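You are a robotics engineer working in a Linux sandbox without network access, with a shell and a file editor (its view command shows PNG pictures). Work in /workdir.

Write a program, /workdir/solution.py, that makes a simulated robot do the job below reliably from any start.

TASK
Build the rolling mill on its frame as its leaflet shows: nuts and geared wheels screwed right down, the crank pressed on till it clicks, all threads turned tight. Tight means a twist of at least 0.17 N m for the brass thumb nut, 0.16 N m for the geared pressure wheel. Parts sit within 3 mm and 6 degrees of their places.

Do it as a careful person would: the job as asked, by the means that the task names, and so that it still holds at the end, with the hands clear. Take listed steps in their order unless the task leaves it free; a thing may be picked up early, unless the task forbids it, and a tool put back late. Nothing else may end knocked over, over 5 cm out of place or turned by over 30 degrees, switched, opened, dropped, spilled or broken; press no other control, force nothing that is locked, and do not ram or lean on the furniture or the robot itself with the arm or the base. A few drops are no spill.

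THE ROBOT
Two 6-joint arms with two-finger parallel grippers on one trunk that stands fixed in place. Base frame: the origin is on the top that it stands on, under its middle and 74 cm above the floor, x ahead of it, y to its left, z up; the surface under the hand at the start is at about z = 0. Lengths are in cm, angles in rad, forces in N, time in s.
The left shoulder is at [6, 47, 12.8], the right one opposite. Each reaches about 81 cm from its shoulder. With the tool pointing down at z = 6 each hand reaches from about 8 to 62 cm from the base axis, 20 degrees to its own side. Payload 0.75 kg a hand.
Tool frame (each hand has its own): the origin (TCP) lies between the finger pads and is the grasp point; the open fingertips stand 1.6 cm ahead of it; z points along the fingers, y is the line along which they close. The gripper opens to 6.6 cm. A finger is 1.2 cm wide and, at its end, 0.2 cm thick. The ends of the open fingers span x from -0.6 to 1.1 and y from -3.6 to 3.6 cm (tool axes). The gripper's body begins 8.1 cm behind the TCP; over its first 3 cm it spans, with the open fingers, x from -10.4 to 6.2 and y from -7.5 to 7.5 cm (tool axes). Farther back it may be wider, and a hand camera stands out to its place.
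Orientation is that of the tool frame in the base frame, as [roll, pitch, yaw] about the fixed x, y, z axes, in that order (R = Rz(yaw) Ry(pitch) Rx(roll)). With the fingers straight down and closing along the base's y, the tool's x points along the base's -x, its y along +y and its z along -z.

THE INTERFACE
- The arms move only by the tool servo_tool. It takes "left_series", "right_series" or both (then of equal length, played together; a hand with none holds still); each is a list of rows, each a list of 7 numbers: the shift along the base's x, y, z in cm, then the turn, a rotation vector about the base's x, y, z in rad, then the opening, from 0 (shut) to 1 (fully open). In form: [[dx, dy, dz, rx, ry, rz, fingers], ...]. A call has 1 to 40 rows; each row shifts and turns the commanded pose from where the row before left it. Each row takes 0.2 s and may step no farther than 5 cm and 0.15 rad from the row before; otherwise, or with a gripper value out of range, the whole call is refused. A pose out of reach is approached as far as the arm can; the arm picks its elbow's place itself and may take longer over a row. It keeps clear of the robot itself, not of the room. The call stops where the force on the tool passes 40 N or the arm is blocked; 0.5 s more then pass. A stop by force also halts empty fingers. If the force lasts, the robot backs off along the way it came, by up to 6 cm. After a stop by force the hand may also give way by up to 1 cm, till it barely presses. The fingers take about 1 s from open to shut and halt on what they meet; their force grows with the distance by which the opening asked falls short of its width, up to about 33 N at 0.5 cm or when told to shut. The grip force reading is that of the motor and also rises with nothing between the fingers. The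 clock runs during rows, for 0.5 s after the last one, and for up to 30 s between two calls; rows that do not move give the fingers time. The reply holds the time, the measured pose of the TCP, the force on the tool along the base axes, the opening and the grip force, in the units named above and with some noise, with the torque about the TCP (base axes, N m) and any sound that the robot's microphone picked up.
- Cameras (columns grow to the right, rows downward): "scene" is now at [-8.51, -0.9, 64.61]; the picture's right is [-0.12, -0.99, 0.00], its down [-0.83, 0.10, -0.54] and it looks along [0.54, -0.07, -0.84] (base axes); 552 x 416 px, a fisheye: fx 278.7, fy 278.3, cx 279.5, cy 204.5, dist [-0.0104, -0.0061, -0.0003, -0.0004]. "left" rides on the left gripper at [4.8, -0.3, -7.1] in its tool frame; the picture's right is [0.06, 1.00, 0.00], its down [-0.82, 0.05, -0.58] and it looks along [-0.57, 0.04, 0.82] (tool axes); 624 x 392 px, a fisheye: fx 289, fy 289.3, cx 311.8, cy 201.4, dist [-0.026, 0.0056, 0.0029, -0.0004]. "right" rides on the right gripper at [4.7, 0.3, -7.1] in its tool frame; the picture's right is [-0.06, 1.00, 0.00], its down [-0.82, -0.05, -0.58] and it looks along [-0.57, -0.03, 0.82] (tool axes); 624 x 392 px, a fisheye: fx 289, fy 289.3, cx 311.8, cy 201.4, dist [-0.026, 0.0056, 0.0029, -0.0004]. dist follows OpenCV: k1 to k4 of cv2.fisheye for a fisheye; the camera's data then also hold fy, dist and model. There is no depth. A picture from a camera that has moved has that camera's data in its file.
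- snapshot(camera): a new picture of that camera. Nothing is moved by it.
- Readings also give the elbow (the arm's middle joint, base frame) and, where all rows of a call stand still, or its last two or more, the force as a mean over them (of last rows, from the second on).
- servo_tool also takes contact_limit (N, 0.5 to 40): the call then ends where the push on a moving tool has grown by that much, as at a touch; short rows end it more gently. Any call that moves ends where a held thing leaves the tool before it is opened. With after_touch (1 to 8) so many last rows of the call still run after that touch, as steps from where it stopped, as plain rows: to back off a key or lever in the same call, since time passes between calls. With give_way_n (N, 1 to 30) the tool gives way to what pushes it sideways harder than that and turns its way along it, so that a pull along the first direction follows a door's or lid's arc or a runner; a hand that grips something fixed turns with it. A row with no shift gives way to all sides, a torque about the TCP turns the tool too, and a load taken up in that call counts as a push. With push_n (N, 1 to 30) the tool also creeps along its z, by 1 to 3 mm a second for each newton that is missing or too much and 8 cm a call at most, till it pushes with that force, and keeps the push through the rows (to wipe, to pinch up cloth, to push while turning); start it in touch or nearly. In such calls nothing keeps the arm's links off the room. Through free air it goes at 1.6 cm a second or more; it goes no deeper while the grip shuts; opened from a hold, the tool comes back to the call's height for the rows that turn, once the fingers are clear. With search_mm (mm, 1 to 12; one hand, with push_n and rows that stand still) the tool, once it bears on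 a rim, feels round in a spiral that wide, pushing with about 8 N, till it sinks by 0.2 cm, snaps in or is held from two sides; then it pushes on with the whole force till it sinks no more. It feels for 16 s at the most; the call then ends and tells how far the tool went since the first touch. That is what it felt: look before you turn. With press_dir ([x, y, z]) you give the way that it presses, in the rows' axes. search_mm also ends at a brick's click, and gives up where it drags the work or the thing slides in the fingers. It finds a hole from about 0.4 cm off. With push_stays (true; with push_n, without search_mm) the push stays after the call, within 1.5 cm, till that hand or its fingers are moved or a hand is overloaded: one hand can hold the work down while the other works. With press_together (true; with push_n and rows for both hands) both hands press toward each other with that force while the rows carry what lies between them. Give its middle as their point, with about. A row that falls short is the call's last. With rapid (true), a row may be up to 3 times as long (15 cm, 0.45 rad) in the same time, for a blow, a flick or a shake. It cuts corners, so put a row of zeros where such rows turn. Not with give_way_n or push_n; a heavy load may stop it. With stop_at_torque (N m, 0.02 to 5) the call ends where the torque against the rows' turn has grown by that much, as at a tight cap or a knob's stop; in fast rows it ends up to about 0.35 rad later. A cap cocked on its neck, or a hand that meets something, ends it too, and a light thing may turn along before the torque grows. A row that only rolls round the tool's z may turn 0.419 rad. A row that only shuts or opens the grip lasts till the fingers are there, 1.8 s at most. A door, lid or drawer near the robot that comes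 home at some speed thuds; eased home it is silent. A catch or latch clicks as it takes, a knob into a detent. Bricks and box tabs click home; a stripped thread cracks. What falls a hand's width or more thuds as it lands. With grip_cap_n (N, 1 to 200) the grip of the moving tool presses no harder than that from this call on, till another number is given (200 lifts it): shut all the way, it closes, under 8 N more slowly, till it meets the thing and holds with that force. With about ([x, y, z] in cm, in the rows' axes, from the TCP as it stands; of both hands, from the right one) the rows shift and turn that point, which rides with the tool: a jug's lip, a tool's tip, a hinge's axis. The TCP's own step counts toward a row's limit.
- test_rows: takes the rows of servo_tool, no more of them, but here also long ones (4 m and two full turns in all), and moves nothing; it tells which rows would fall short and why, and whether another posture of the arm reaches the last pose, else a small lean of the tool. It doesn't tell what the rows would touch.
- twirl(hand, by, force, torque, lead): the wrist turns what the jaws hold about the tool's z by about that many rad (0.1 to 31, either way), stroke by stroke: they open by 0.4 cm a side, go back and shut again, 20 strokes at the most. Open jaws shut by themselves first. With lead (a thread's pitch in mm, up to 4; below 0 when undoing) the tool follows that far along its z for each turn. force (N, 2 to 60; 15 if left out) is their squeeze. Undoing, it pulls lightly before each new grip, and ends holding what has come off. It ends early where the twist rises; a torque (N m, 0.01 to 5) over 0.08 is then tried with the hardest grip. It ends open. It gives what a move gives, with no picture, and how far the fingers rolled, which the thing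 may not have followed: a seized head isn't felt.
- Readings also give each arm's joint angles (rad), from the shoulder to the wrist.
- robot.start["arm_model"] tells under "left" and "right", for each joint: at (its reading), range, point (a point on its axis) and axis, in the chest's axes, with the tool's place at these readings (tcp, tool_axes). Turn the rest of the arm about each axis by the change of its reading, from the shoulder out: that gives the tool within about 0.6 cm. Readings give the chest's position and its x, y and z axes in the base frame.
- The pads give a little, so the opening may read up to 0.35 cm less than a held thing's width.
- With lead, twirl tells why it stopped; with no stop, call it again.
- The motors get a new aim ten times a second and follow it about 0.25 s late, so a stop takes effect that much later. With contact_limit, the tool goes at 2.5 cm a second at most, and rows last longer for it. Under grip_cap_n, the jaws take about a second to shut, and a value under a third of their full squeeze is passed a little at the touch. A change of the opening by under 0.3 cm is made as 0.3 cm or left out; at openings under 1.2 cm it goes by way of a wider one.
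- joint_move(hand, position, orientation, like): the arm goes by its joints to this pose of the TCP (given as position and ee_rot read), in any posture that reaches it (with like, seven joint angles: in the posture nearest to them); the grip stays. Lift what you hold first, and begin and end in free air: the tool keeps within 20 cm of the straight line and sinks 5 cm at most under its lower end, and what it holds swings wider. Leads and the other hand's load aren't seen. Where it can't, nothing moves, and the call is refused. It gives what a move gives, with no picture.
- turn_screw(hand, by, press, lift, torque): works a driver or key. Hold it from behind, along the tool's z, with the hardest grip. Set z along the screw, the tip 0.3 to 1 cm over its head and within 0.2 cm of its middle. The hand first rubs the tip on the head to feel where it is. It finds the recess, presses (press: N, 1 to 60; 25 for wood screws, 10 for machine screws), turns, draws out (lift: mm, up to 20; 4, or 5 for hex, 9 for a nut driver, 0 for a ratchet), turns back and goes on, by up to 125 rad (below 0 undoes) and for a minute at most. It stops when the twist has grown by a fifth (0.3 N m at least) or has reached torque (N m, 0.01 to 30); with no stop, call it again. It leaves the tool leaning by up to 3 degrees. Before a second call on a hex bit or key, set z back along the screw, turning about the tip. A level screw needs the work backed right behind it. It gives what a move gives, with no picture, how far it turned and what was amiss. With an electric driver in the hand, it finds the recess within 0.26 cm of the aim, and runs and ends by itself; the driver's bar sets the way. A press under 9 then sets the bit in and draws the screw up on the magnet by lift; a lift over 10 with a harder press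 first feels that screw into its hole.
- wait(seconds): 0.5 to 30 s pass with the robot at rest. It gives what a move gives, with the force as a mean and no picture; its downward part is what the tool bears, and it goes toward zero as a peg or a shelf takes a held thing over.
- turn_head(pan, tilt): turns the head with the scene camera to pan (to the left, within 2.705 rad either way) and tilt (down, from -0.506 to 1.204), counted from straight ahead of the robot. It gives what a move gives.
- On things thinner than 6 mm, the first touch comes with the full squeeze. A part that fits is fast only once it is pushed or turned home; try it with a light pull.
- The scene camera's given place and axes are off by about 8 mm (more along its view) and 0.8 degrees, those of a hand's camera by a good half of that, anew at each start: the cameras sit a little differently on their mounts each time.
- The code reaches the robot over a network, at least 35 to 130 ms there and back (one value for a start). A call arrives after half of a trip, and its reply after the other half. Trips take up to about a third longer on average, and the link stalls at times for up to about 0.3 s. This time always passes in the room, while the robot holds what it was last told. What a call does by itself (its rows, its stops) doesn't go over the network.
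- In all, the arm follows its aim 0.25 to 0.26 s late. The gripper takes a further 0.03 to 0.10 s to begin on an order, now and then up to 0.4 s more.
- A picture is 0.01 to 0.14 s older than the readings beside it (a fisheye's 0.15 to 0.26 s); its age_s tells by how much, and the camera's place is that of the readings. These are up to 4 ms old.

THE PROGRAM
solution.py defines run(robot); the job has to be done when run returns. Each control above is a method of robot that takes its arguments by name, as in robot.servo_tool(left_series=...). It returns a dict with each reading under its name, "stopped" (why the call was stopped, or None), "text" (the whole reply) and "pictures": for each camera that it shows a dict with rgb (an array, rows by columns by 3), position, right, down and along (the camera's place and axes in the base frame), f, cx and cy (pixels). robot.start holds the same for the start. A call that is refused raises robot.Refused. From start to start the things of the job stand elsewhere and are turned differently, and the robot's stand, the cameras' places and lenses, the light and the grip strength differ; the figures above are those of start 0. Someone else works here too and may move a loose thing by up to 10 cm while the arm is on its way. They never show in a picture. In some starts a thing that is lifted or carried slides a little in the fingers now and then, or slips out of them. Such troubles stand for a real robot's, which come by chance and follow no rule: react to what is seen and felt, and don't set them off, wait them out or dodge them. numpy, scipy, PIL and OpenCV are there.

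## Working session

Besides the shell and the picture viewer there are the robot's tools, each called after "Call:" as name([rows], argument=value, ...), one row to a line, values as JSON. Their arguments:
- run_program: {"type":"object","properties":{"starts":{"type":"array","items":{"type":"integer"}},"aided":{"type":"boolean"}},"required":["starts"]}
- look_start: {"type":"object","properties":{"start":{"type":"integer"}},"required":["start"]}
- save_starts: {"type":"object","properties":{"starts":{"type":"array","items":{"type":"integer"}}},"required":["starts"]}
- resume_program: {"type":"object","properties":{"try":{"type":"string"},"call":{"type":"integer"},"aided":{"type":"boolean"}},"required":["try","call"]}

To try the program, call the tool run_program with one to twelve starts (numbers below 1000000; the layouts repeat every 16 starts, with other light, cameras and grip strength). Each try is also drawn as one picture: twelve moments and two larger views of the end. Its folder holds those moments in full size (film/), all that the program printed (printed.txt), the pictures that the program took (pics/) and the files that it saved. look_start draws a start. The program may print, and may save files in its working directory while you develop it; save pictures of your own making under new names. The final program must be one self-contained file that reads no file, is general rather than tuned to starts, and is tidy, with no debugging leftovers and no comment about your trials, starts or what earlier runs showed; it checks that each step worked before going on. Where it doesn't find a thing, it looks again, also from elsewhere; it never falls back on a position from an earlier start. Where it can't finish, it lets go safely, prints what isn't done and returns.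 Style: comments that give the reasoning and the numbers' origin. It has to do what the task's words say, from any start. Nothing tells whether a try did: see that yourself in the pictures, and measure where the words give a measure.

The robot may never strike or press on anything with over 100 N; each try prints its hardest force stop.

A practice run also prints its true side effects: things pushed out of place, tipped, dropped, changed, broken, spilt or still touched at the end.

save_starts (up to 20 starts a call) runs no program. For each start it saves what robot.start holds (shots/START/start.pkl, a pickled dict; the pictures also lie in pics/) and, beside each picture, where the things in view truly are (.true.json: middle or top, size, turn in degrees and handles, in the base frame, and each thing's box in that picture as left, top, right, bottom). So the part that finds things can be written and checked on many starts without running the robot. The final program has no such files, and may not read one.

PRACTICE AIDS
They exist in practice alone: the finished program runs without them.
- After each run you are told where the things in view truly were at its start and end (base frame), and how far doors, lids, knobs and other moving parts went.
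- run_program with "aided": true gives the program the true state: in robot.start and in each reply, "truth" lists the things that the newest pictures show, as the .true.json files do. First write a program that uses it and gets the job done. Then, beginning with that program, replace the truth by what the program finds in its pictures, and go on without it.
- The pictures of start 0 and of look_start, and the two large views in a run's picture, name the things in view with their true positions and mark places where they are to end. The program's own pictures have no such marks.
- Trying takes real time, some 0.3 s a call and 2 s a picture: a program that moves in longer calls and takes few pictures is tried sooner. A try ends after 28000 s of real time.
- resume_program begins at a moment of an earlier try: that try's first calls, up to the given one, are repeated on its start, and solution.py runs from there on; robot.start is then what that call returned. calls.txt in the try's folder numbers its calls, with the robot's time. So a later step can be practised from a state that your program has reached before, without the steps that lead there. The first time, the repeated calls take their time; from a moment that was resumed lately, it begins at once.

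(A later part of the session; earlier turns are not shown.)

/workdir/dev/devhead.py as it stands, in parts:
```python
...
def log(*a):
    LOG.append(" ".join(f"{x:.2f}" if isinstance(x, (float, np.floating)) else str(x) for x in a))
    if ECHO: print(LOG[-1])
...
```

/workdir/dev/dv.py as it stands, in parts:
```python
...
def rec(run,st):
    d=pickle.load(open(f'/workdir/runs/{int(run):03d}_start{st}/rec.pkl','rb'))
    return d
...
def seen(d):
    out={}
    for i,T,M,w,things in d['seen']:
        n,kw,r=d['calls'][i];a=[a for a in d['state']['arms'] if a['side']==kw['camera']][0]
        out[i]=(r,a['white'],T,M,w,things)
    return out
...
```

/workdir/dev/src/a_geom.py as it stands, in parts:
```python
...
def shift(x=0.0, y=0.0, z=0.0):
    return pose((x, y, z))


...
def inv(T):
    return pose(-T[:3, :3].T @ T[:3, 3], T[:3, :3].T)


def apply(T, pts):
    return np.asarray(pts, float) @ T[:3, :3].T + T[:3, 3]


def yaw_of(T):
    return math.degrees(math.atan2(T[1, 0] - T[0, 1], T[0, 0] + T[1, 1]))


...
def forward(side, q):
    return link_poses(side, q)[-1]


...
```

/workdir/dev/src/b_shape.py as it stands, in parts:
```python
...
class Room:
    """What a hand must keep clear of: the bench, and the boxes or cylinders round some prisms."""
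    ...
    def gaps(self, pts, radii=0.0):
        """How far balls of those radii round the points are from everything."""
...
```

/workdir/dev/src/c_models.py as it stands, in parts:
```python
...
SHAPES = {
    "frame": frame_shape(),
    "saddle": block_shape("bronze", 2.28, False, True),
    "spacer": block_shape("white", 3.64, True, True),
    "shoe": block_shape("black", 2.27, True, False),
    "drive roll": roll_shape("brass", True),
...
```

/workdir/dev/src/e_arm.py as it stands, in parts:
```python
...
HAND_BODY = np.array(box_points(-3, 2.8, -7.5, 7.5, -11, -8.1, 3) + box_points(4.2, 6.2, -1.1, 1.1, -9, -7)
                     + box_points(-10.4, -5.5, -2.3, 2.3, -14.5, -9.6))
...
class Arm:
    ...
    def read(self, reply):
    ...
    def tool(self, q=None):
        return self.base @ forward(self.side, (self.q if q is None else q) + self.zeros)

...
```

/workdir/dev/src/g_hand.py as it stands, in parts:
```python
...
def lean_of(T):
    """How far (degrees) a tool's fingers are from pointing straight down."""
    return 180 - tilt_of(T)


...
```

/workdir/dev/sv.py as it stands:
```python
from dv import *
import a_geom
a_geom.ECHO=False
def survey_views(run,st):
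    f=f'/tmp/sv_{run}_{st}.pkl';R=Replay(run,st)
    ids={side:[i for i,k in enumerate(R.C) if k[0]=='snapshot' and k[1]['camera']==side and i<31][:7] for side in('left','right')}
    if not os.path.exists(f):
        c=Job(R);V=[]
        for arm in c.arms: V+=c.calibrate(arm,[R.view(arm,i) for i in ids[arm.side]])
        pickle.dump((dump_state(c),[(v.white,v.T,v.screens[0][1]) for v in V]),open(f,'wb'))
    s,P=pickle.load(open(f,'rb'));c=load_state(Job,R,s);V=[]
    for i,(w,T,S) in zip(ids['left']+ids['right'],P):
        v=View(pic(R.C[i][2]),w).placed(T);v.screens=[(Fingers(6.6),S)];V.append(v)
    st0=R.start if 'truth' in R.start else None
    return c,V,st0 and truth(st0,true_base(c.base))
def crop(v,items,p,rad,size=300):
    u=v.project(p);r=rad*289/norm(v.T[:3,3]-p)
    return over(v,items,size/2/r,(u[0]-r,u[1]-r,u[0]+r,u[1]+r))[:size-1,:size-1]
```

```bash
cd /workdir/dev; cat lg; cat cl.py; cat tt.py; cat st.py; ls /workdir/runs | tail -12; cat x_job.py; cat rec.py
```

```text
#!/bin/bash
# lg run start from-pattern [exclude] [n]
grep -hv "^#.*snap\|^find\|^plan\|^go\|^frame${4:+\\|$4}" /workdir/runs/$(printf %03d $1)_*start$2/log.txt | sed -n "/$3/,\$p" | sed -E 's/ +/ /g; s/([ [-])0\./\1./g; s/; the commanded pose.*//' | cut -c1-420 | head -${5:-60}
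# cl.py run start i0 i1 side : raw calls
from dv import *
a=sys.argv[1:];d=rec(a[0],a[1]);s=a[4];A=[x for x in d['state']['arms'] if x['side']==s][0]
for i in range(int(a[2]),int(a[3])):
    n,kw,r=d['calls'][i]
    if n!='servo_tool': print(i,n);continue
    rows=np.array(kw.get(s+'_series',[[0]*7]));T=A['base']@forward(s,np.delete(r[s+'_joint angles'],2)+A['zeros'])
    print(i,r['time_s'],len(rows),'g%.2f'%rows[-1,6],*[f'{k[:6]}={v}' for k,v in kw.items() if 'series' not in k],apply(T,TIP*EZ),'q',r[s+'_joint angles'][3],r[s+'_joint angles'][6],'w',r[s+'_gripper_width'],r[s+'_finger_force'],r[s+'_force'],str(r['stopped'] or '')[:70],r.get('heard',''))
# tt.py run start name i0 i1: truth track
from dv import *
a=sys.argv[1:];d=rec(a[0],a[1]);B=true_base(d['state']['base']);last=None
for i,(n,kw,r) in enumerate(d['calls']):
    if int(a[3])<=i<int(a[4]) and n=='snapshot':
        o=[(apply(B,vec(*t['centre'])).round(1).tolist(),t['yaw'],t['tilt']) for t in r.get('truth',[]) if a[2] in t['name']]
        if o and o!=last: print(i,*o)
        last=o or last
# st.py run [starts]: per-step digest
import sys,glob,re
for f in sorted(glob.glob(f'/workdir/runs/{int(sys.argv[1]):03d}_start*/log.txt'),key=lambda f:int(re.findall(r'start(\d+)',f)[0])):
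    s=re.findall(r'start(\d+)',f)[0]
    if sys.argv[2:] and s not in sys.argv[2:]: continue
    out=[]
    for l in open(f):
        w=l.split()
        if l.startswith('====='): out.append('|'+(w[-4][:4] if w[-3]=='0' else '*'))
        elif l.startswith('fetch') and 'relay False' not in l: out.append('R')
        elif l.startswith('entered') and w[-1]!='1': out.append('e'+w[-1])
        elif l.startswith('sits'): out.append(f's{float(w[1])*100:.0f}/{max(map(float,w[4:]))*100:.0f}')
        elif l.startswith('LOST'): out.append('L')
        elif 'passed 40' in l or 'over 40' in l or 'blocked' in l: out.append('F!')
        elif 'heard' in l: out.append(re.findall(r'heard: (\w+)',l)[0])
    print(s,' '.join(out))
027_start10
027_start11
027_start12
027_start13
027_start14
027_start15
027_start2
027_start5
027_start6
027_start7
027_start8
027_start9
real_run = run
def run(robot):
    import traceback, base64, gc
    robot = Recorder(robot); job = None
    try:
        if STATE:
            robot.offset, d = pickle.loads(base64.b64decode(STATE)); job = load_state(Job, robot, d)
            for a in job.arms: a.reply = robot.start
            for t in job.things:
                if t.fitted: t.X = min((X for s in SEATS if s.kind == t.kind for X in s.poses), key=lambda X: norm(X[:3, 3] - t.X[:3, 3]) + angle_between(X, t.X) / 100)
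        else:
            job = Job(robot); persist("survey", job.survey)
        for seat in SEATS[FIRST:LAST]:
            persist(seat.name, job.fit, seat)
        robot.mark("end", job)
        if LAST == 17: job.leave(SEATS[0]); print("The mill is built.")
    except Exception as e:
        log(traceback.format_exc()); print("FAILED", repr(e)[:200])
    finally:
        robot.save(seen=SEEN, lost=LOST, state=job and dump_state(job))
class Recorder:
    """DEV: records all calls."""
    def __init__(s, robot):
        s.r = robot; s.start = robot.start; s.Refused = robot.Refused; s.calls = [("start", {}, s.pack(robot.start))]; s.t0 = time.time(); s.c0 = time.process_time(); s.t = 0; s.np = 0; s.marks = {}; s.offset = 0
    def pack(s, r):
        r = dict(r); r["pictures"] = {c: {**p, "rgb": cv2.imencode(".png", p["rgb"])[1]} for c, p in r.get("pictures", {}).items()}; return r
    def __getattr__(s, name):
        def f(**kw):
            try: r = getattr(s.r, name)(**kw)
            except s.Refused as e:
                log("REFUSED", name, e); raise
            s.calls.append((name, kw, s.pack(r))); s.t = r.get("time_s", s.t)
            if name == "snapshot": s.np += 1; log(f"#{len(s.calls)-1} snap {kw['camera']} t={s.t}")
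            else:
                extra = [l for l in r["text"].split("\n") if l and not l.startswith(("left_", "right_", "chest", "head pan", "time_s", "left joints", "right joints", "stops so far"))]
                if extra or r["stopped"]: log(f"#{len(s.calls)-1} {name} t={s.t}", r["stopped"], "|", " / ".join(extra))
            return r
        return f
    def mark(s, name, cell):
        s.marks[name] = (len(s.calls) - 1 + s.offset, dump_state(cell))
    def save(s, **more):
        pickle.dump(dict(calls=s.calls, marks=s.marks, **more), open("rec.pkl", "wb")); open("log.txt", "w").write("\n".join(LOG) + "\n")
        print(f"sim {s.t} real {time.time()-s.t0:.0f} cpu {time.process_time()-s.c0:.0f} calls {len(s.calls)} pics {s.np} at {time.strftime('%H:%M:%S')}")
def dump_state(cell):
    arms = [{k: v for k, v in vars(a).items() if k not in ("robot", "held", "reply")} | {"held": a.held and cell.things.index(a.held)} for a in cell.arms]
    return copy.deepcopy(dict(base=cell.base, arms=arms, things=[{k: v for k, v in vars(t).items() if k not in ("shape", "grasp", "failed", "arm")} | {"arm": t.arm and cell.arms.index(t.arm) + 1, "grasp": t.grasp and grasps(t.kind).index(t.grasp) + 1} for t in cell.things], parked=[a in cell.parked for a in cell.arms]))
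def load_state(cls, robot, d):
    d = copy.deepcopy(d); cell = cls.__new__(cls); cell.robot, cell.base = robot, d["base"]
    cell.things = [Thing(t["kind"]) for t in d["things"]]
    for t, v in zip(cell.things, d["things"]):
        vars(t).update(v)
        if v.get("last") is not None: t.missed_at = [t.last]; del t.last
    cell.arms = [Arm.__new__(Arm) for _ in d["arms"]]
    for a, v in zip(cell.arms, d["arms"]):
        a.clicked = False; vars(a).update(v); a.robot = robot; a.held = a.held and cell.things[a.held]
    for t in cell.things: t.arm = t.arm and cell.arms[t.arm - 1]; t.grasp = t.grasp and grasps(t.kind)[t.grasp - 1]
    cell.parked = {a for a, p in zip(cell.arms, d["parked"]) if p}
    return cell
```

```bash
cd /workdir/dev; cat src/c_models.py
```

```text
from b_shape import *  # DEV
# ------------------------------------------------------------------------------------------------
# The kit, measured from close pictures to about 0.3 mm.  The mill's axes: origin on the bench
# midway between the four pillars, x from the feed guide's side to the back, y toward the gears.
# Each part is drawn as it sits in the mill, but for the crank, which is drawn lying flat.
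# ------------------------------------------------------------------------------------------------
ALONG_Y = turn(EX, 90)      # for a prism whose outline is in x and z; its length runs along -y
SIGNS = (1, -1)
PLATE_TOP, SEAT, PILLAR_TOP, STUD_TOP, POST_TOP, PIN_TOP = 1.17, 6.17, 14.8, 17.2, 4.82, 2.15
HOUSING_Y, STUD_X, POST_X, PIN_X, PIN_Y = 4.1, 2.7, -5.6, 1.5, 8.9


def frame_shape():
    parts = [box(-8.42, 5.4, -9.42, 10.72, 0, PLATE_TOP, "blue"),
             box(-2.81, 2.81, -3.3, 3.3, PLATE_TOP, 5.0, "blue"),
             box(POST_X - 0.6, POST_X + 0.6, -0.6, 0.6, PLATE_TOP, POST_TOP, "steel")]
    for s in SIGNS:
        parts += [box(-1.55, 1.55, s * 3.3, s * 4.89, PLATE_TOP, SEAT, "blue"),
                  rod(0.26, PLATE_TOP, PIN_TOP - 0.05, "steel", s * PIN_X, PIN_Y)]
        for u in SIGNS:     # long studs stand on one diagonal, short dowels on the other
            parts += [box(u * 1.55, u * 3.69, s * 3.3, s * 4.89, PLATE_TOP, PILLAR_TOP, "blue"),
                      rod(0.29, PILLAR_TOP, 17.05 if u != s else 15.34, "steel", u * STUD_X, s * HOUSING_Y),
                      rod(0.64, PLATE_TOP, 1.62, "steel", -1.4 + u * 5.6, 0.6 + s * 8.6)]
    return Shape(parts, gap=0.2)


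def block_shape(paint, height, groove_below, groove_above):
    """A bearing block: a body with half-round grooves and four flanges that straddle the pillars."""
    outline = ([(-1.5, 0)] + (arc(0.85, 0, -0.03, 178, 2, 11) if groove_below else [])
               + [(1.5, 0), (1.5, height)]
               + (arc(0.85, 0, height + 0.03, -2, -178, 11) if groove_above else []) + [(-1.5, height)])
    flanges = [box(u * 1.5, u * 1.985, s * 0.875, s * 1.155, 0, height, paint) for u in SIGNS for s in SIGNS]
    return Shape([Prism([outline], -1.155, 1.155, paint, ALONG_Y)] + flanges)


def roll_shape(gear_paint, with_stub):
    """A barrel with four wire grooves, its two journals, its gear and perhaps the crank's stub."""
    def piece(r, y0, y1, paint="steel"):
        return rod(r, -y1, -y0, paint, T=ALONG_Y)
    lands = [piece(1.74, *span) for span in ((-0.48, 2.78), (-1.1, -0.73), (-1.62, -1.3), (-2.15, -1.79), (-2.78, -2.27))]
    return Shape(lands + [piece(0.8, 2.78, 5.6), piece(0.8, -5.4, -2.78), piece(1.9, 5.6, 6.79, gear_paint)]
                 + [piece(0.58, -7.35, -5.4)] * with_stub, vague=[piece(1.68, -2.3, -0.4)])


def wheel_shape():
    tooth = ((2.53, -0.24, 0), (2.83, -0.11, 0), (2.83, 0.11, 0), (2.53, 0.24, 0))
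    rim = np.vstack([apply(turn(EZ, 360 * k / 22), tooth)[:, :2] for k in range(22)])
    return Shape([rod(0.48, 0, 4.47, "steel"), rod(0.88, 5.86, 6.0, "black"), Prism([rim], 4.47, 5.86, "steel")])


def guard_shape():
    foot = Prism([rect(-2.59, 2.59, -0.12, 2.3)] + [hole(0.34, s * PIN_X, 1.2) for s in SIGNS], 0, 0.47, "yellow")
    return Shape([foot, box(-2.59, 2.59, -0.4, -0.12, 0, 13.12, "yellow"),
                  box(-2.59, 2.59, -2.22, -0.12, 13.12, 13.39, "yellow")]
                 + [box(s * 2.31, s * 2.59, -2.22, -0.4, 0, 13.12, "yellow") for s in SIGNS], gap=0.15)


def guide_shape():
    return Shape([box(-1.6, 1.6, -2, 2, 0, 0.48, "steel"), box(-1.09, 1.09, -1.18, 1.18, 0.48, 8.62, "steel"),
                  box(-1.36, 3.48, -2.39, 2.39, 8.62, 8.96, "steel")]
                 + [box(-1.36, 2.79, s * 2.13, s * 2.39, 8.96, 9.54, "steel") for s in SIGNS], gap=0.15)


def bridge_shape():
    ends = [Prism([rect(-3.79, 3.79, s * 2.9, s * 5.3), hole(0.5, 0, s * HOUSING_Y)]
                  + [hole(0.33, u * STUD_X, s * HOUSING_Y) for u in SIGNS], 0.02, 1.17, "blue") for s in SIGNS]
    return Shape(ends + [box(-1.8, 1.8, -2.9, 2.9, 0.02, 1.17, "blue"), rod(0.38, 1.17, 4.7, "steel")])


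def tee_shape():
    return Shape([rod(0.83, 0, 2.77, "brass"), rod(0.69, 4.18, 7.35, "brass"),
                  rod(0.52, -3.19, 3.19, "black", 0, 6.6, turn(EZ, 90) @ ALONG_Y)],
                 vague=[rod(1.42, 2.77, 4.18, "brass")])


def crank_shape():
    return Shape([Prism([ring(1.18), hole(0.62)], 0, 2.0, "black"), box(0.88, 6.5, -0.79, 0.79, 0.12, 0.67, "black"),
                  rod(0.85, 0.67, 5.6, "red", 5.68, 0)])


def cradle_shape():
    """The rolls' wooden rest; their barrels lie at x = -3.3 and 3.3."""
    parts = [box(-6, 6, -4.75, 4.75, 0, 0.55, "wood")]
    for s in SIGNS:
        parts.append(box(-5.3, 5.3, s * 3.6, s * 4.75, 0.55, 2, "wood"))
        parts += [box(c + u * 0.9, c + u * 1.62, s * 3.6, s * 4.75, 2, 2.9, "wood") for c in (3.3, -3.3) for u in SIGNS]
    return Shape(parts, gap=0.25)


SHAPES = {
    "frame": frame_shape(),
    "saddle": block_shape("bronze", 2.28, False, True),
    "spacer": block_shape("white", 3.64, True, True),
    "shoe": block_shape("black", 2.27, True, False),
    "drive roll": roll_shape("brass", True),
    "top roll": roll_shape("black", False),
    "guard": guard_shape(),
    "guide": guide_shape(),
    "bridge": bridge_shape(),
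    "nut": Shape([Prism([ring(1.135), hole(0.3)], 0.3, 1.4, "brass"), Prism([ring(0.79), hole(0.3)], 0, 0.3, "brass")]),
    "wheel": wheel_shape(),
    "tee": tee_shape(),
    "crank": crank_shape(),
    "cradle": cradle_shape(),
    "holder": Shape([Prism([rect(-2.7, 2.7, -9.5, 9.5), hole(0.55, 0, 7), hole(0.55, 0, -7)], 0, 2.78, "wood")], gap=0.25),
}

IN_CRADLE = {"cradle": np.eye(4), "drive roll": shift(-3.3, 0, 2.74), "top roll": shift(3.3, 0, 2.74)}
SHAPES["rolls"] = Shape([Prism(q.loops, q.lo[2], q.hi[2], q.paint, X @ q.T)
                         for kind, X in IN_CRADLE.items() for q in SHAPES[kind].prisms], gap=0.25)
SHAPES["rolls"].core = next(q for q in SHAPES["rolls"].prisms if q.paint == "brass")
SHAPES["wheel"].core = next(q for q in SHAPES["wheel"].prisms if q.paint == "black")
SHAPES["guide"].core = SHAPES["guide"].prisms[2]      # its tray, for its column mirrors the mat
TURN_PERIOD = {"saddle": 180, "spacer": 180, "shoe": 180, "bridge": 180, "tee": 180, "cradle": 180, "holder": 180,
               "nut": 1, "wheel": 360 / 22}      # after what turn about its z a kind looks the same again


def resting(kind, tilt, bearing):
    """The pose of a kind on the bench, tipped by `tilt` on to the side that it has at `bearing`."""
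    R = turn(EY, tilt) @ turn(EZ, -bearing)
    return shift(z=-apply(R, SHAPES[kind].p)[:, 2].min() if tilt else -SHAPES[kind].floor) @ R


# How each kind can come to lie, worked out from its hull and its centre of volume; upright is first.
ON_ANY_SIDE = [(90, 0), (90, 90), (90, 180), (90, 270)]
RESTS = {kind: [resting(kind, *way) for way in [(0, 0), *ways]] for kind, ways in {
    "saddle": ON_ANY_SIDE + [(180, 0)], "spacer": ON_ANY_SIDE, "shoe": ON_ANY_SIDE + [(180, 0)],
    "drive roll": [(90, 90)], "top roll": [(90, 90)],
    "guard": [(90, 0), (101, 90), (90, 180), (90, 270)],
    "guide": [(78, 0), (87, 90), (92, 180), (87, 270), (180, 0)],
    "bridge": [(134, 0), (144, 90), (90, 0), (90, 180)],
    "nut": [(90, 0), (90, 180), (180, 0)], "wheel": [(63, 0), (90, 0), (90, 180), (180, 0)],
    "tee": [(90, 90), (102, 90)], "crank": [(90, 87), (90, 273), (90, 0), (149, 180)],
    "cradle": [], "holder": []}.items()}

TIP, PAD_X, FULL_OPENING = 1.6, 0.33, 6.6     # the fingertips' middle lies at tool z = TIP, x = PAD_X


class Fingers:
    """Both fingers at a given opening, in the tool's axes: wedges, measured in the hand's picture."""

    def __init__(self, opening):
        self.half = opening / 2
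        self.middle = vec(PAD_X, 0, TIP)

    def corner(self, s, back, outer, near):
        """A point on one of a finger's four long edges, `back` cm behind its tip."""
        return vec(0.825 + 0.197 * back if near else -0.163 - 0.362 * back,
                   s * (self.half + (0.177 + 0.446 * back if outer else 0.102 * back)), TIP - back)

    def seen_edges(self, eye):
        p, t = [], []
        for s in SIGNS:
            for a, b, n in (((0.1, 0, 0), (7, 0, 0), 50), ((0.1, 1, 1), (5, 1, 1), 50), ((0, 0, 0), (0, 0, 1), 12)):
                a, b = self.corner(s, *a), self.corner(s, *b)
                p += [a + k * (b - a) for k in spread(0, 1, 1 / n)]
                t += [unit(b - a)] * n
        return np.array(p), np.array(t), np.ones(len(p), bool)

    def hull(self):
        """Points over the fingers, with their knuckles and the carriages behind those."""
        points = []
        for s, outer, back in itertools.product(SIGNS, (0, 1), (0, 0.6, 1.2, 1.9, 2.6, 3.4, 4.2, 5, 5.8, 6.6, 7.6, 8.6, 9.6)):
            a, b = (self.corner(s, min(back, 6.6), outer, near) for near in (0, 1))
            points += [(x, a[1], TIP - back) for x in np.linspace(a[0], 2.8 if back > 5 else b[0], 2 + outer)]
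        return np.array(points)

    def hides(self, pts, eye, margin=0.06):
        hidden = np.zeros(len(pts), bool)
        for s in SIGNS:
            flanks = [(0, -s, -0.102, self.half), (0, s, 0.446, -self.half - 0.177), (-1, 0, 0.362, -0.163)]
            wedge = flanks + [(1, 0, 0.197, -0.825), (0, 0, 1, 0), (0, 0, -1, -12)]
            knuckle = flanks + [(1, 0, 0, -2.9), (0, 0, 1, 5.3), (0.7, 0, 0.7, 2.3), (0, 0, -1, -12)]
            for planes in (np.array(wedge), np.array(knuckle)):
                a = (pts - TIP * EZ) @ planes[:, :3].T + planes[:, 3] - margin
                b = (eye - TIP * EZ) @ planes[:, :3].T + planes[:, 3] - margin
                t = a / (a - b + 1e-12)
                enter = np.where(a > 0, np.where(b < 0, t, 2), 0).max(1)
                hidden |= enter < np.where((a <= 0) & (b > 0), t, 1).min(1)
        return hidden
```

```bash
cd /workdir/dev; ./lg 27 11 "gear side saddle" "^  fits" 45; python cl.py 27 11 78 92 left | cut -c1-220; python cl.py 27 11 78 92 right | cut -c1-220
```

```text
===== gear side saddle 0 49.10 30
fetch gear side saddle left lean .01 [. . 1.15] [-21.22 18.91 -.09] tilt .01 relay False
locate saddle .02 .00 154.00 [ .01 .01 -. ] .81
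TROUBLE the saddle is not where it was
===== gear side saddle 1 52.60 32
LOST saddle 39 16
fetch gear side saddle left lean .06 [. . 1.15] [-29.23 13.98 -.03] tilt .06 relay False
locate saddle .53 .77 156.00 [-.12 .1 -.07] .14
locate saddle .56 .61 188.50 [.03 .02 .04] .18
pick error [.04 .05 .04]
grip 2.27 2.31 33.30
lifted 3 [-.01 .01 3.06] [-.2, .5, -5.0]
held saddle .55 .69 204.50 [-. .01 -.05 .14 -.25 .02]
held saddle .46 .58 207.00 [ .01 -. -.01 -.53 .26 -.37]
steer [ .06 .02 .01 .28 -.02 -.29] [4.4, -7.2, 1.3] 2.27
held saddle .46 .37 205.00 [-. . -. .02 -.22 .14]
offer [ .08 .01 .01 .22 -.27 -.43]
steer [-. -.03 .11 .07 -.07 -.2 ] [3.3, -3.2, .6] 2.27
steer [-.01 .05 -.14 .23 -.05 .18] [3.1, -5.3, .8] 2.27
steer [ .01 .01 -.25 .04 -.16 .2 ] [3.5, -5.2, .2] 2.27
entered after 1
steer [ .01 -.09 .09 -.38 -.09 .35] [1.0, -1.6, 1.0] 2.27
steer [ .01 -.16 .74 -.65 -.22 -.08] [.4, .8, 11.2] 2.27
sits .06 .17 64.50 .38 .39 .32 .19 .16 .15 .09 .12 .11 .10 .06 .05 .04 .04 .03 .03 .03
===== crank side saddle 0 150.60 63
fetch crank side saddle left lean .02 [. . 1.15] [14.03 3.67 -.06] tilt .02 relay False
locate saddle .47 .91 166.00 [ .06 -.02 .12] .13
locate saddle .51 .89 196.00 [ .01 .02 -.04] .10
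pick error [-.08 -.02 .28]
grip 2.27 2.31 32.70
#71 servo_tool t=169.1 stopped in row 6 (left hand): the held thing left the tool
TROUBLE the saddle slipped out of the fingers
===== crank side saddle 1 169.10 71
LOST saddle 79 16
fetch crank side saddle left lean .03 [. . 1.15] [14.55 3.64 -.11] tilt .03 relay False
locate saddle .48 .86 151.00 [ .1 .04 -.04] .28
locate saddle .50 .87 191.00 [-.14 -.06 .18] .22
pick error [-.27 -.46 -1.68]
pick error [-.19 -.47 -1.75]
#86 servo_tool t=212.4 stopped in row 4 (left hand): the force on the tool passed its limit at 45 N (the readings are from after the stop)
pick error [-.13 -.51 -1.79]
grip .00 2.31 19.70
TROUBLE the fingers shut to .0 cm on the saddle, which is 2.31 cm wide
===== crank side saddle 2 219.50 91
fetch crank side saddle left lean .05 [. . 1.15] [14.51 3.63 .03] tilt .05 relay False
78 snapshot
79 194.9 1 g0.00 [-5.97 34.47 31.48] q 1.695 -0.497 w 6.6 0.1 [1.2, -0.6, 1.5]  
80 201.5 25 g1.00 [13.53  4.37  8.23] q 0.695 2.522 w 6.6 0.1 [-2.6, 3.6, -0.5]  
81 snapshot
82 204.7 7 g0.62 [14.62  4.24  2.67] q 0.744 2.527 w 4.1 0.0 [1.7, -1.9, 2.0]  
83 snapshot
84 208.4 6 g0.62 [14.91  4.33  2.09] q 0.75 2.541 w 4.1 0.1 [-0.4, 0.1, 18.8]  
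85 210.9 5 g0.62 [14.96  4.17  2.26] q 0.752 2.541 w 4.1 0.0 [-4.1, 2.8, 33.2]  
86 212.4 6 g0.62 [15.09  4.17  2.32] q 0.75 2.541 w 4.1 0.1 [0.4, -3.2, 2.0] stopped in row 4 (left hand): the force on the tool passed its limit a 
87 213.4 1 g0.62 [15.09  4.17  2.32] q 0.75 2.541 w 4.1 0.0 [1.2, -0.9, 1.2]  
88 214.8 1 g0.00 grip_c=200 [15.12  4.14  2.33] q 0.75 2.541 w 0.0 19.7 [2.7, -3.7, 1.9]  
89 215.8 1 g0.00 [15.08  4.18  2.27] q 0.752 2.541 w 0.0 20.2 [3.2, -4.6, 1.9]  
90 217.5 1 g0.62 [15.06  4.14  2.32] q 0.75 2.541 w 4.06 0.0 [0.9, -0.5, 1.0]  
91 219.5 6 g0.62 [14.84  4.37  5.68] q 0.661 2.541 w 4.06 0.0 [-4.7, 5.2, -1.9]  
78 snapshot
79 194.9 13 g1.00 [ -5.72 -41.2   31.29] q 1.696 -0.503 w 6.6 0.1 [2.4, 1.0, 1.9]  
80 201.5 1 g0.00 [ -5.82 -41.24  31.27] q 1.698 -0.503 w 6.6 0.2 [2.1, 0.9, 1.8]  
81 snapshot
82 204.7 1 g0.00 [ -5.82 -41.24  31.27] q 1.698 -0.499 w 6.6 0.0 [0.8, 0.1, 0.2]  
83 snapshot
84 208.4 1 g0.00 [ -5.84 -41.24  31.21] q 1.7 -0.499 w 6.6 0.0 [0.8, -0.3, 1.1]  
85 210.9 1 g0.00 [ -5.84 -41.24  31.21] q 1.7 -0.499 w 6.6 0.1 [0.3, 0.8, 1.2]  
86 212.4 1 g0.00 [ -5.84 -41.24  31.21] q 1.7 -0.499 w 6.6 0.1 [0.6, -0.3, 0.2] stopped in row 4 (left hand): the force on the tool passed its limit a 
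87 213.4 1 g0.00 [ -5.84 -41.24  31.21] q 1.7 -0.499 w 6.6 0.1 [0.8, -1.3, -0.9]  
88 214.8 1 g0.00 grip_c=200 [ -5.84 -41.24  31.21] q 1.7 -0.499 w 6.6 0.0 [-0.2, -0.6, 0.1]  
89 215.8 1 g0.00 [ -5.82 -41.28  31.21] q 1.7 -0.499 w 6.6 0.0 [1.4, -0.9, 0.5]  
90 217.5 1 g0.00 [ -5.82 -41.28  31.21] q 1.7 -0.499 w 6.6 0.0 [0.7, -0.4, -0.9]  
91 219.5 1 g0.00 [ -5.82 -41.28  31.21] q 1.7 -0.499 w 6.6 0.2 [1.1, -0.2, -0.4]  
```

```bash
cd /workdir/dev; ./lg 27 11 "crank side saddle 2" "^  fits" 14; python tt.py 27 11 saddle 60 100 | head; cat t28.py | head -30; python t28.py 27 11 14.5,3.6,1 6 81 83 93
```

```text
===== crank side saddle 2 219.50 91
fetch crank side saddle left lean .05 [. . 1.15] [14.51 3.63 .03] tilt .05 relay False
locate saddle .50 .94 168.50 [.1 .02 .07] .14
locate saddle .47 .85 190.00 [-.23 -.08 -.1 ] .14
pick error [ .11 -.02 .13]
grip 2.30 2.31 32.80
lifted 3 [-.01 -.02 2.99] [7.4, -5.7, -2.4]
held saddle .52 .83 196.00 [-.06 -.01 .03 -.54 -.63 -.2 ]
held saddle .44 .54 204.00 [-.02 .01 .02 -.03 1.42 -.06]
steer [ .08 .12 .3 -1.28 -.69 .12] [-2.7, 5.0, -1.6] 2.30
held saddle .42 .48 205.00 [ .01 . -.01 -.04 .56 -.01]
offer [ .1 .1 .27 -1.27 -1.21 .11]
steer [-.02 .12 -.05 -.98 -.72 .04] [2.3, -2.3, .0] 2.30
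steer [-.02 .1 -.23 -.63 -.53 .03] [-5.1, 10.0, -4.8] 2.30
63 ([0.0, 4.1, 7.4], 90.0, 0) ([14.0, 3.6, 1.2], -170.0, 0)
73 ([0.0, 4.1, 7.4], 90.0, 0) ([14.6, 3.7, 1.2], -168.0, 0)
from dv import *
# crop round a point in the views that show it
a=sys.argv[1:];d=rec(a[0],a[1]);S=seen(d);p=vec(*map(float,a[2].split(',')));ims=[]
for i in (map(int,a[4:]) if a[4:] else S):
    v,items=sview(S[i])
    if not v.shows(p[None])[0]: continue
    u=v.project(p);far=norm(v.T[:3,3]-p);r=float(a[3])*289/far
    print(i,far,v.T[:3,3])
    ims.append(label(over(v,[],200/r,(u[0]-r,u[1]-r,u[0]+r,u[1]+r))[:399,:399],str(i)))
mosaic(ims[:6],3)
81 17.676605787383767 [15.17 -0.28 18.23]
83 12.509066311157659 [16.2 -0.5 12.7]
93 17.981245780139332 [11.6   8.97 17.91]
```

View /workdir/pics/a.png

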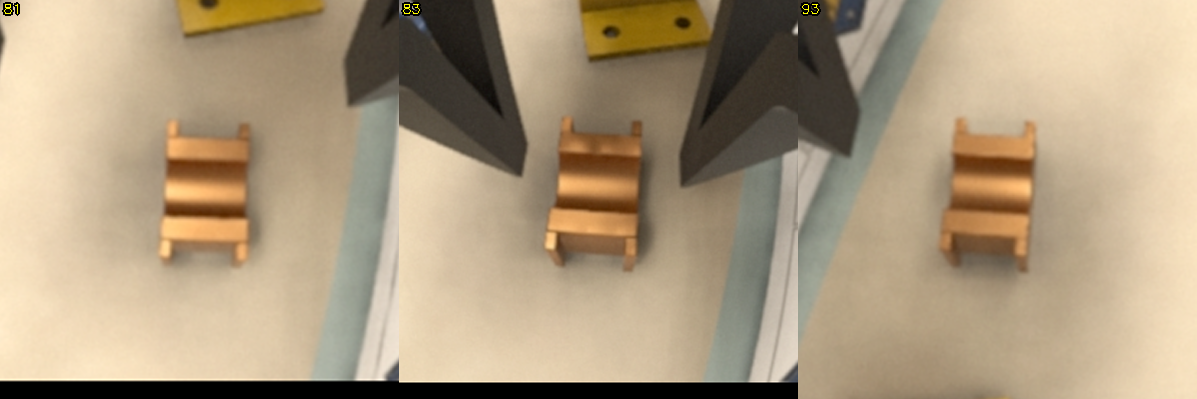

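```bash
cd /workdir/dev; cat dv.py | head -60; cat > t56.py <<'E'
from dv import *
d=rec(27,11);S=seen(d);i,T,mount,w,things=S[83]
A=d['state']['arms'][0]
q83=np.delete(d['calls'][82][2]['left_joint angles'],2);q85=np.delete(d['calls'][85][2]['left_joint angles'],2)
tool83=T@inv(mount);tool=tool83@inv(forward('left',q83+A['zeros']))@forward('left',q85+A['zeros'])
X=[X for k,X in things if k=='guard'][0]
print(X[:3,3],yaw_of(X),tool[:3,3],yaw_of(tool),lean_of(tool))
print(apply(inv(tool)@X,np.array([(x,y,13.39) for x in(-2.59,2.59) for y in (-2.22,-.12)])))
print(Room([(SHAPES['guard'].prisms,X)]).gaps(apply(tool@shift(z=1.7),HAND_BODY)).min())
E
python t56.py; python tt.py 27 11 guard 0 100 | head -4; cat src/b_shape.py | sed -n '/^class Room/,$p'
```

```text
import sys; sys.path.insert(0,'/workdir/dev/src')
import glob,os,importlib
globals().update({k:v for k,v in vars(importlib.import_module(os.path.basename(sorted(glob.glob("/workdir/dev/src/[a-z]_*.py"))[-1])[:-3])).items() if not k.startswith("__")})
from mos import *
np.set_printoptions(precision=2,suppress=True,linewidth=170)
def start(s): return pickle.load(open(f'/workdir/shots/{s}/start.pkl','rb'))
COL=[(0,0,255),(0,255,0),(255,0,255),(255,128,0),(0,255,255)]
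def over(v,items,z=1,box=None,others=(),flip=True):
    im=(255*(v.rgb[:,:,::-1]/255.)**0.8).astype(np.uint8);x0,y0,x1,y1=box or (0,0,v.w,v.h)
    im=cv2.warpAffine(im,np.array([[z,0,-x0*z],[0,z,-y0*z]],float),(int((x1-x0)*z),int((y1-y0)*z)),flags=cv2.INTER_CUBIC)
    for k,(sh,X) in enumerate(items):
        p=visible_edges(v,sh,X,[o for j,o in enumerate(items) if j!=k]+list(others))[0]
        for u in ((v.project(apply(X,p))-[x0,y0])*z).round().astype(int):
            if 0<=u[0]<im.shape[1] and 0<=u[1]<im.shape[0]: im[u[1]:u[1]+(2 if z>2 else 1),u[0]:u[0]+(2 if z>2 else 1)]=COL[k%5]
    return np.ascontiguousarray(im[::-1,::-1]) if flip else im
def rec(run,st):
    d=pickle.load(open(f'/workdir/runs/{int(run):03d}_start{st}/rec.pkl','rb'))
    return d
def pic(r,c=None):
    p=r['pictures'][c or list(r['pictures'])[0]]
    return {**p,'rgb':cv2.imdecode(p['rgb'],1)}
def unpack(r): return {**r,'pictures':{c:pic(r,c) for c in r['pictures']}}
class Replay:
    def __init__(s,run,st):
        s.d=rec(run,st);s.C=s.d['calls'];s.start=unpack(s.C[0][2])
    def view(s,arm,i):
        j=i
        while 'time_s' not in s.C[j][2] or arm.side+'_position' not in s.C[j][2]: j-=1
        arm.read(s.C[j][2]);s.i=i;return arm.picture()
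    def snapshot(s,camera): return unpack(s.C[s.i][2])
NAMES={'saddle':'saddle','drive':'drive roll','spacer':'spacer','top roll':'top roll','shoe':'shoe','bridge':'bridge','tee':'tee','guard':'guard','guide':'guide','nut':'nut','wheel':'wheel'}
def truth(r,base=np.eye(4)):
    out=[]
    for t in r.get('truth',[]):
        k=[v for n,v in NAMES.items() if n in t['name']]
        if not k: continue
        k=k[0];yaw=t['yaw']+(0 if 'roll' in k else -90 if k in('bridge','tee') else 90);sh=SHAPES[k]
        out.append((k,base@pose(t['centre'])@turn(EZ,yaw)@pose(-sh.middle+(0.15*EZ if k=='nut' else 0))))
    return out
exec(open('/workdir/dev/rec.py').read())
def true_base(base):
    b=inv(base)[1,3]; return shift(-32,-round((b-3)/10)*10-3)
def seen(d):
    out={}
    for i,T,M,w,things in d['seen']:
        n,kw,r=d['calls'][i];a=[a for a in d['state']['arms'] if a['side']==kw['camera']][0]
        out[i]=(r,a['white'],T,M,w,things)
    return out
def sview(s):
    r,white,T,M,w,things=s;v=View(pic(r),white).placed(T);v.screens=[(Fingers(w),inv(M))];return v,[(SHAPES[k],X) for k,X in things if X is not None]
3 ([13.8, 12.4, 6.7], 116.0, 0)
class Room:
    """What a hand must keep clear of: the bench, and the boxes or cylinders round some prisms."""

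    FAR = 3.0       # gaps wider than this are not told apart

    def __init__(self, placed):
        prisms = [(q, X @ q.T @ pose((q.lo + q.hi) / 2)) for group, X in placed for q in group]
        self.T = np.array([T for _, T in prisms])
        self.half = np.array([(q.hi - q.lo) / 2 for q, _ in prisms])
        self.is_round = np.array([q.is_round for q, _ in prisms])
        extent = np.einsum("mij,mj->mi", np.abs(self.T[:, :3, :3]), self.half) + self.FAR
        self.lo, self.hi = self.T[:, :3, 3] - extent, self.T[:, :3, 3] + extent

    def gaps(self, pts, radii=0.0):
        """How far balls of those radii round the points are from everything."""
        p, r = pts.reshape(-1, 3), np.broadcast_to(radii, pts.shape[:-1]).ravel()
        gap, lo, hi = np.minimum(p[:, 2] - r, self.FAR), p - r[:, None], p + r[:, None]
        near = np.flatnonzero(((hi.max(0) > self.lo) & (lo.min(0) < self.hi)).all(1))
        i, m = np.nonzero((lo[:, 2:] < self.hi[near, 2]) & (lo[:, 1:2] < self.hi[near, 1])
                          & (hi[:, 1:2] > self.lo[near, 1]) & (lo[:, :1] < self.hi[near, 0])
                          & (hi[:, :1] > self.lo[near, 0]))
        m = near[m]
        local = np.abs(np.einsum("nji,nj->ni", self.T[m, :3, :3], p[i] - self.T[m, :3, 3]))
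        local[:, 0] = np.where(self.is_round[m], np.hypot(local[:, 0], local[:, 1]), local[:, 0])
        local[:, 1] *= ~self.is_round[m]
        out = local - self.half[m]
        np.minimum.at(gap, i, np.linalg.norm(np.maximum(out, 0), axis=1) + np.minimum(out.max(1), 0) - r[i])
        return gap.reshape(pts.shape[:-1])

Traceback (most recent call last):
  File "/workdir/dev/t56.py", line 2, in <module>
    d=rec(27,11);S=seen(d);i,T,mount,w,things=S[83]
                           ^^^^^^^^^^^^^^^^^^
ValueError: too many values to unpack (expected 5)
```

```bash
cd /workdir/dev; sed -i 's/i,T,mount,w,things=S\[83\]/_,_,T,mount,w,things=S[83]/' t56.py; python t56.py
```

```text
[13.8  12.45 -0.1 ] -154.13629370762607 [14.82  4.16  4.01] -103.7454599608029 1.1422287227458696
[[-11.03  -3.    -9.27]
 [ -8.99  -3.49  -9.25]
 [ -9.84   2.04  -9.37]
 [ -7.8    1.55  -9.35]]
0.22271579479768078
```

```bash
cd /workdir/dev; python - <<'E'
import glob,re
rows=[]
for f in glob.glob('/workdir/runs/02[67]_start*/log.txt'):
    L=open(f).read().split('\n');name=''
    for i,l in enumerate(L):
        if l.startswith('fetch'): name=l[6:34]
        if l.startswith('pick error') and not L[i-1].startswith('pick error') and not L[i-1].startswith('#'):
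            s=[x[11:] for x in L[i:i+4] if x.startswith('pick error')]
            rows.append((f[14:25],name,s))
print(len(rows))
for r in rows:
    if len(r[2])>1: print(*r)
E
sed -n '/^class Shape/,/^class Room/p' src/b_shape.py | head -50; cat t54.py | head -30; cat t51.py | head -40
```

```text
264
027_start6/ crank side shoe left lean 22 ['[ 0.22  0.27 -0.44]', '[ 0.19  0.01 -0.22]']
027_start6/ crank side wheel right lean  ['[0.2  0.09 0.24]', '[-0.25 -0.11 -0.55]', '[-0.22 -0.07  0.06]']
027_start6/ tee handle right lean 33.77  ['[-0.32  0.09 -0.19]', '[ 0.05 -0.12  0.04]']
026_start0/ gear side wheel right lean 0 ['[ 0.07  0.02 -0.54]', '[-0.1  -0.08  0.04]']
026_start9/ crank side spacer right lean ['[-0.18  0.14  0.01]', '[ 0.1   0.03 -0.  ]']
026_start3/ top roll right lean 0.05 [0. ['[0.27 0.09 0.4 ]', '[-0.19 -0.1  -0.74]', '[-0.23 -0.1  -0.15]']
026_start1/ gear guard left lean 0.07 [  ['[-0.06 -0.06 -0.37]', '[ 0.    0.01 -0.11]']
027_start11 crank side saddle left lean  ['[-0.27 -0.46 -1.68]', '[-0.19 -0.47 -1.75]', '[-0.13 -0.51 -1.79]']
027_start11 gear side nut left lean 0.01 ['[-0.21  0.08  0.01]', '[-0.1   0.03  0.13]']
027_start11 crank side wheel right lean  ['[ 0.1  -0.33  0.42]', '[-0.04  0.16 -0.29]', '[-0.03  0.16 -0.29]']
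027_start8/ gear side shoe right lean 11 ['[-0.17  0.24 -0.09]', '[-0.12 -0.12  0.12]']
027_start8/ crank right lean 45.03 [0.   ['[-0.18  0.16 -0.24]', '[ 0.   -0.08  0.15]']
027_start7/ gear side saddle left lean 1 ['[-0.23  0.05 -0.08]', '[ 0.15 -0.08 -0.02]']
027_start7/ drive roll right lean 0.00 [ ['[0.12 0.2  0.15]', '[-0.16  0.03 -0.22]']
027_start7/ crank side spacer right lean ['[-0.23 -0.02 -0.1 ]', '[0.06 0.09 0.17]']
027_start7/ crank side wheel right lean  ['[ 0.08 -0.14 -0.3 ]', '[-0.03  0.02  0.08]']
027_start7/ crank right lean 22.51 [0.   ['[ 0.23  0.06 -0.16]', '[-0.08 -0.01  0.02]']
027_start9/ bridge right lean 11.31 [0.  ['[ 0.03  0.1  -0.4 ]', '[-0.01 -0.11  0.08]']
class Shape:
    """A union of prisms. Those in `vague` hide things and have a colour, but no edge to go by."""

    def __init__(self, prisms, vague=(), gap=0.12):
        self.prisms = [*prisms, *vague]
        p, t, n1, n2 = np.vstack([q.edges(gap) for q in prisms]).transpose(1, 0, 2)
        smooth = (n1 * n2).sum(1) > 0.85
        # Of the four quarters round an edge, one is filled at a ridge and three in a groove; two
        # make a flat seam and four lie inside, and neither of those shows.
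        signs = np.array([(1, 1), (1, -1), (-1, 1), (-1, -1)])
        filled = np.array([self.holds(p + 0.011 * a * n1 + 0.012 * b * n2) for a, b in signs]).T
        keep = np.where(smooth, ~filled[:, 0], filled.sum(1) % 2 == 1)
        free = signs[np.argmin(filled, 1)]
        n1, n2 = n1 * free[:, :1], n2 * free[:, 1:]
        self.p, self.t, self.n1, self.n2, self.smooth = (a[keep] for a in (p, t, n1, n2, smooth))
        skins = [q.skin(3 * gap) for q in self.prisms]
        paint = np.concatenate([[q.paint] * len(s) for q, s in zip(self.prisms, skins)])
        p, n = np.vstack(skins).transpose(1, 0, 2)
        keep = ~self.holds(p + 0.02 * n)
        self.skin, self.skin_normal, self.skin_paint = p[keep], n[keep], paint[keep]
        self.lo, self.hi = self.skin.min(0), self.skin.max(0)
        self.floor = min(self.lo[2], 0.0)       # the height of the bench when it stands there
        self.core = max(self.prisms, key=lambda q: np.prod(q.hi - q.lo))
        self.middle, self.radius = (self.lo + self.hi) / 2, norm(self.hi - self.lo) / 2

    def holds(self, pts):
        return np.any([q.holds(pts) for q in self.prisms], 0)

    def hides(self, pts, eye):
        d = pts - eye
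        s = np.clip(d @ (self.middle - eye) / (d * d).sum(1), 0, 1)
        near = np.flatnonzero(np.linalg.norm(eye + s[:, None] * d - self.middle, axis=1) < self.radius)
        hidden = np.zeros(len(pts), bool)
        for q in self.prisms:
            if len(near):
                hit = q.hides(pts[near], eye)
                hidden[near[hit]] = True
                near = near[~hit]
        return hidden

    def seen_edges(self, eye):
        """Points and tangents of the edges seen from the eye, and which of them are outline."""
        to_eye = eye - self.p
        f1, f2 = (to_eye * self.n1).sum(1) > 0, (to_eye * self.n2).sum(1) > 0
        i = np.flatnonzero(np.where(self.smooth, f1 != f2, f1 | f2))
        i = i[~self.hides(self.p[i] + 0.015 * (self.n1[i] + self.n2[i]), eye)]
        return self.p[i], self.t[i], (f1 != f2)[i]

    def seen_skin(self, eye):
        """Points and paints of the faces seen from the eye."""
from sv import *
d=rec(27,13);S=seen(d);ims=[]
for ids,p in (((429,431,433),(-19.9,-28.3,0)),((435,),(-19.9,-28.3,0)),((437,),(-19.9,-28.3,0)),((425,),(-12.75,-25.6,0)),((467,),(-15.8,-10.6,0)),((469,),(-15.8,-10.6,0)),((517,519,521),(5.1,-11.7,0))):
    V=[sview(S[i])[0] for i in ids];others=[(s,X) for s,X in sview(S[ids[0]])[1] if s is not SHAPES['nut']];o=[]
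    for r in (0,3):
        f=Fit(V,SHAPES['nut'],pose(p)@RESTS['nut'][r],LYING_DOUBT,others,reach=9);o.append(f"{f.edges:.2f} {f.quality:.2f} n{f.count:.0f} found {f.edges*f.count:.0f} z{apply(f.X,f.shape.middle)[2]:.2f}")
    print(ids,*o,sep=' | ')
from sv import *
import re
runs=[a.split('_') for a in sys.argv[1:]]
for run,st in runs:
    c,V,T=survey_views(run,st);LOG.clear();t=time.time();c.find_parts(V)
    if not T: T=truth({'truth':[x for f in glob.glob(f'/workdir/shots/{st}/pics/*.true.json') for x in json.load(open(f))]},true_base(c.base)) if 0 else []
    bad=[]
    for k,X in T:
        e=min([(round(norm(t.X[:3,3]-X[:3,3]),1),round(abs(wrap(yaw_of(t.X)-yaw_of(X),TURN_PERIOD.get(k,360))))) for t in c.things if t.kind==k and t.X is not None]+[(99,0)])
        if e[0]>.5 or (e[1]>4 and k!='wheel'): bad.append((k,X[:3,3],e))
    out=[]
    for l in LOG:
        if l.startswith('find'):
            k=l.split()[1];q=sorted(map(float,re.findall(r'/([\d.]+)\(',l)),reverse=True)+[0,0,0];n=KIT[k][0];out.append(f"{k[:4]} {q[n-1]*100:.0f}/{q[n]*100:.0f}")
    print(run,st,' '.join(out),bad,[t.kind for t in c.things if t.X is None])
```

```bash
cd /workdir/dev; cp -r src src_bak_027; grep -n "^steer\|^=====\|entered" /workdir/runs/027_start13/log.txt | sed -n '/nut/,$p' | cut -c1-150 | head -50; grep -n "prisms" src/*.py | grep -v "^src/b_shape" | cut -c1-170
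```

```text
472:===== gear side nut 0 592.00 319
492:steer [ 0.03  0.11 -0.08  0.32 -0.21 -0.05] [3.6, -6.9, 1.1] 2.16
497:steer [-0.04 -0.03 -0.27  0.36  0.29  0.06] [2.8, -4.5, 2.0] 2.16
498:steer [ 0.01  0.05 -0.14  0.48  0.1   0.02] [3.4, -7.5, 2.5] 2.16
499:steer [-0.    0.04  0.15  0.1   0.32  0.06] [3.7, -7.6, 6.0] 2.16
500:entered after 1
501:steer [-0.    0.04  0.3   0.04  0.34 -0.06] [2.2, -7.5, 6.8] 2.16
502:steer [-0.03 -0.02 -0.89 -0.05  0.03 -0.1 ] [-1.9, 0.0, -18.7] 2.16
528:===== crank side nut 0 794.10 422
540:===== crank side nut 1 805.10 427
567:steer [-0.14 -0.19 -0.15 -0.01 -0.16  0.05] [-0.7, 0.8, 1.2] 2.03
568:steer [ 0.18 -0.11 -0.02  0.68  0.21  0.85] [-2.2, 3.1, 2.4] 2.03
584:steer [ 0.12  0.04 -0.01  0.04 -0.25  0.04] [0.6, 1.3, 1.7] 2.03
585:steer [ 0.02  0.06  0.19  0.59 -0.3  -0.23] [1.7, 2.7, 0.1] 2.03
603:steer [-0.06 -0.01  0.1   1.98  0.    0.  ] [-4.2, -6.4, -2.8] 2.03
608:steer [ 0.09  0.01 -0.07  1.15 -0.29 -0.06] [-5.1, -8.0, -4.3] 2.03
609:steer [-0.02 -0.13  0.22  0.91 -0.05 -0.01] [-3.9, -5.9, -3.6] 2.03
610:steer [-0.02  0.11 -0.08  0.75 -0.04 -0.01] [3.7, 6.0, 4.8] 2.03
611:steer [-0.01  0.12  0.22  0.83 -0.18  0.05] [5.0, 8.7, 7.7] 2.03
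612:entered after 1
613:steer [ 0.    0.11  0.37  0.81 -0.35 -0.15] [3.8, 6.7, 8.4] 2.03
614:steer [-0.07 -0.33  0.66 -1.98  0.55 -0.18] [2.0, 2.9, 2.4] 2.03
615:steer [ 0.04  0.16 -0.26  1.26 -0.38 -0.31] [6.1, 10.6, 3.2] 2.03
619:steer [-0.1   0.1  -0.19  0.97 -0.25 -0.  ] [1.2, 0.9, -1.3] 2.03
620:steer [-0.04 -0.23  0.4   0.46 -0.49 -0.08] [-4.8, -7.8, -3.5] 2.03
621:steer [ 0.01  0.14 -0.09  0.54 -0.5  -0.08] [2.1, 3.1, 3.9] 2.03
622:steer [ 0.06  0.03  0.19  0.21 -0.55  0.05] [-2.4, -5.5, -1.0] 2.03
623:entered after 1
624:steer [ 0.05  0.05  0.32  0.21 -0.57  0.11] [-2.6, -1.5, 3.9] 2.03
625:steer [-0.01 -0.01 -0.18 -0.59  0.11 -0.09] [2.1, 3.4, 4.0] 2.03
626:steer [ 0.04  0.2  -0.56  1.11 -0.46 -0.01] [5.8, 9.4, 2.3] 2.03
630:steer [ 0.02  0.19  0.06  1.37 -0.46  0.  ] [-4.1, -6.7, -3.2] 2.03
631:steer [ 0.01 -0.19 -0.12 -0.11 -0.38  0.02] [-2.9, -5.2, -1.7] 2.03
632:steer [-0.01  0.18 -0.05  0.48 -0.41  0.02] [3.1, 5.2, 10.9] 2.03
633:steer [-0.    0.18  0.25  0.52 -0.56  0.03] [-3.6, -4.9, 2.2] 2.03
634:entered after 1
635:steer [ 0.    0.18  0.4   0.52 -0.69 -0.12] [-4.1, -7.1, 2.9] 2.03
636:steer [-0.04 -0.22 -0.73 -0.67  0.18  0.05] [-1.6, -3.7, -1.0] 2.03
639:===== crank side nut 2 993.80 515
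src/c_models.py:110:                         for kind, X in IN_CRADLE.items() for q in SHAPES[kind].prisms], gap=0.25)
src/c_models.py:111:SHAPES["rolls"].core = next(q for q in SHAPES["rolls"].prisms if q.paint == "brass")
src/c_models.py:112:SHAPES["wheel"].core = next(q for q in SHAPES["wheel"].prisms if q.paint == "black")
src/c_models.py:113:SHAPES["guide"].core = SHAPES["guide"].prisms[2]      # its tray, for its column mirrors the mat
src/f_cell.py:16:KEEP_OUT = [(LEAFLET[0].prisms, LEAFLET[1]),
src/f_cell.py:82:        placed = [(shape.prisms, X) for shape, X in self.placed(*but)] + KEEP_OUT + [(ROBOT_FEET, self.base), *more]
src/f_cell.py:281:        tops, things = spots.copy(), Room([(shape.prisms, X) for shape, X in others])
src/g_hand.py:65:    itself = Room([(SHAPES[kind].prisms, shift(z=50))])
```

```bash
cd /workdir/dev; python - <<'E'
import glob,re
o=[]
for f in sorted(glob.glob('/workdir/runs/02[67]_start*/log.txt')):
    L=[l for l in open(f).read().split('\n') if l.startswith(('steer','spun'))]
    for a,b in zip(L,L[1:]):
        if a.startswith('steer') and b.startswith('spun'):
            v=list(map(float,re.findall(r'-?\d+\.\d*',a)));o.append(f"{v[2]:.2f}/{v[8]:.0f}")
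print(' '.join(o))
E
```

```text
-0.88/-18 -0.89/0 -0.89/-19 -0.88/-9 -0.89/-17 -0.89/-13 -0.87/-21 -0.89/-11 -0.88/-17 -0.87/-18 -0.88/-20 -0.87/-19 -0.88/-16 -0.87/-18 -0.89/-14 -0.87/-20 -0.87/-20 -0.89/-17 -0.90/-7 -0.90/-17 -0.89/-12 -0.89/-19 -0.87/-21 -0.87/-19 -0.88/-22 -0.88/-21 -0.89/-17 -0.88/-13 -0.87/-19 -0.89/-15 -0.89/-14 -0.88/-14 -0.88/-14 -0.90/-2 -0.89/-16 -0.89/-17 -0.90/-13 -0.87/-17 -0.90/-10 -0.82/-18 -0.88/-14 -0.89/-18 -0.89/-16 -0.85/-17 -0.89/-21 -0.90/-13
```

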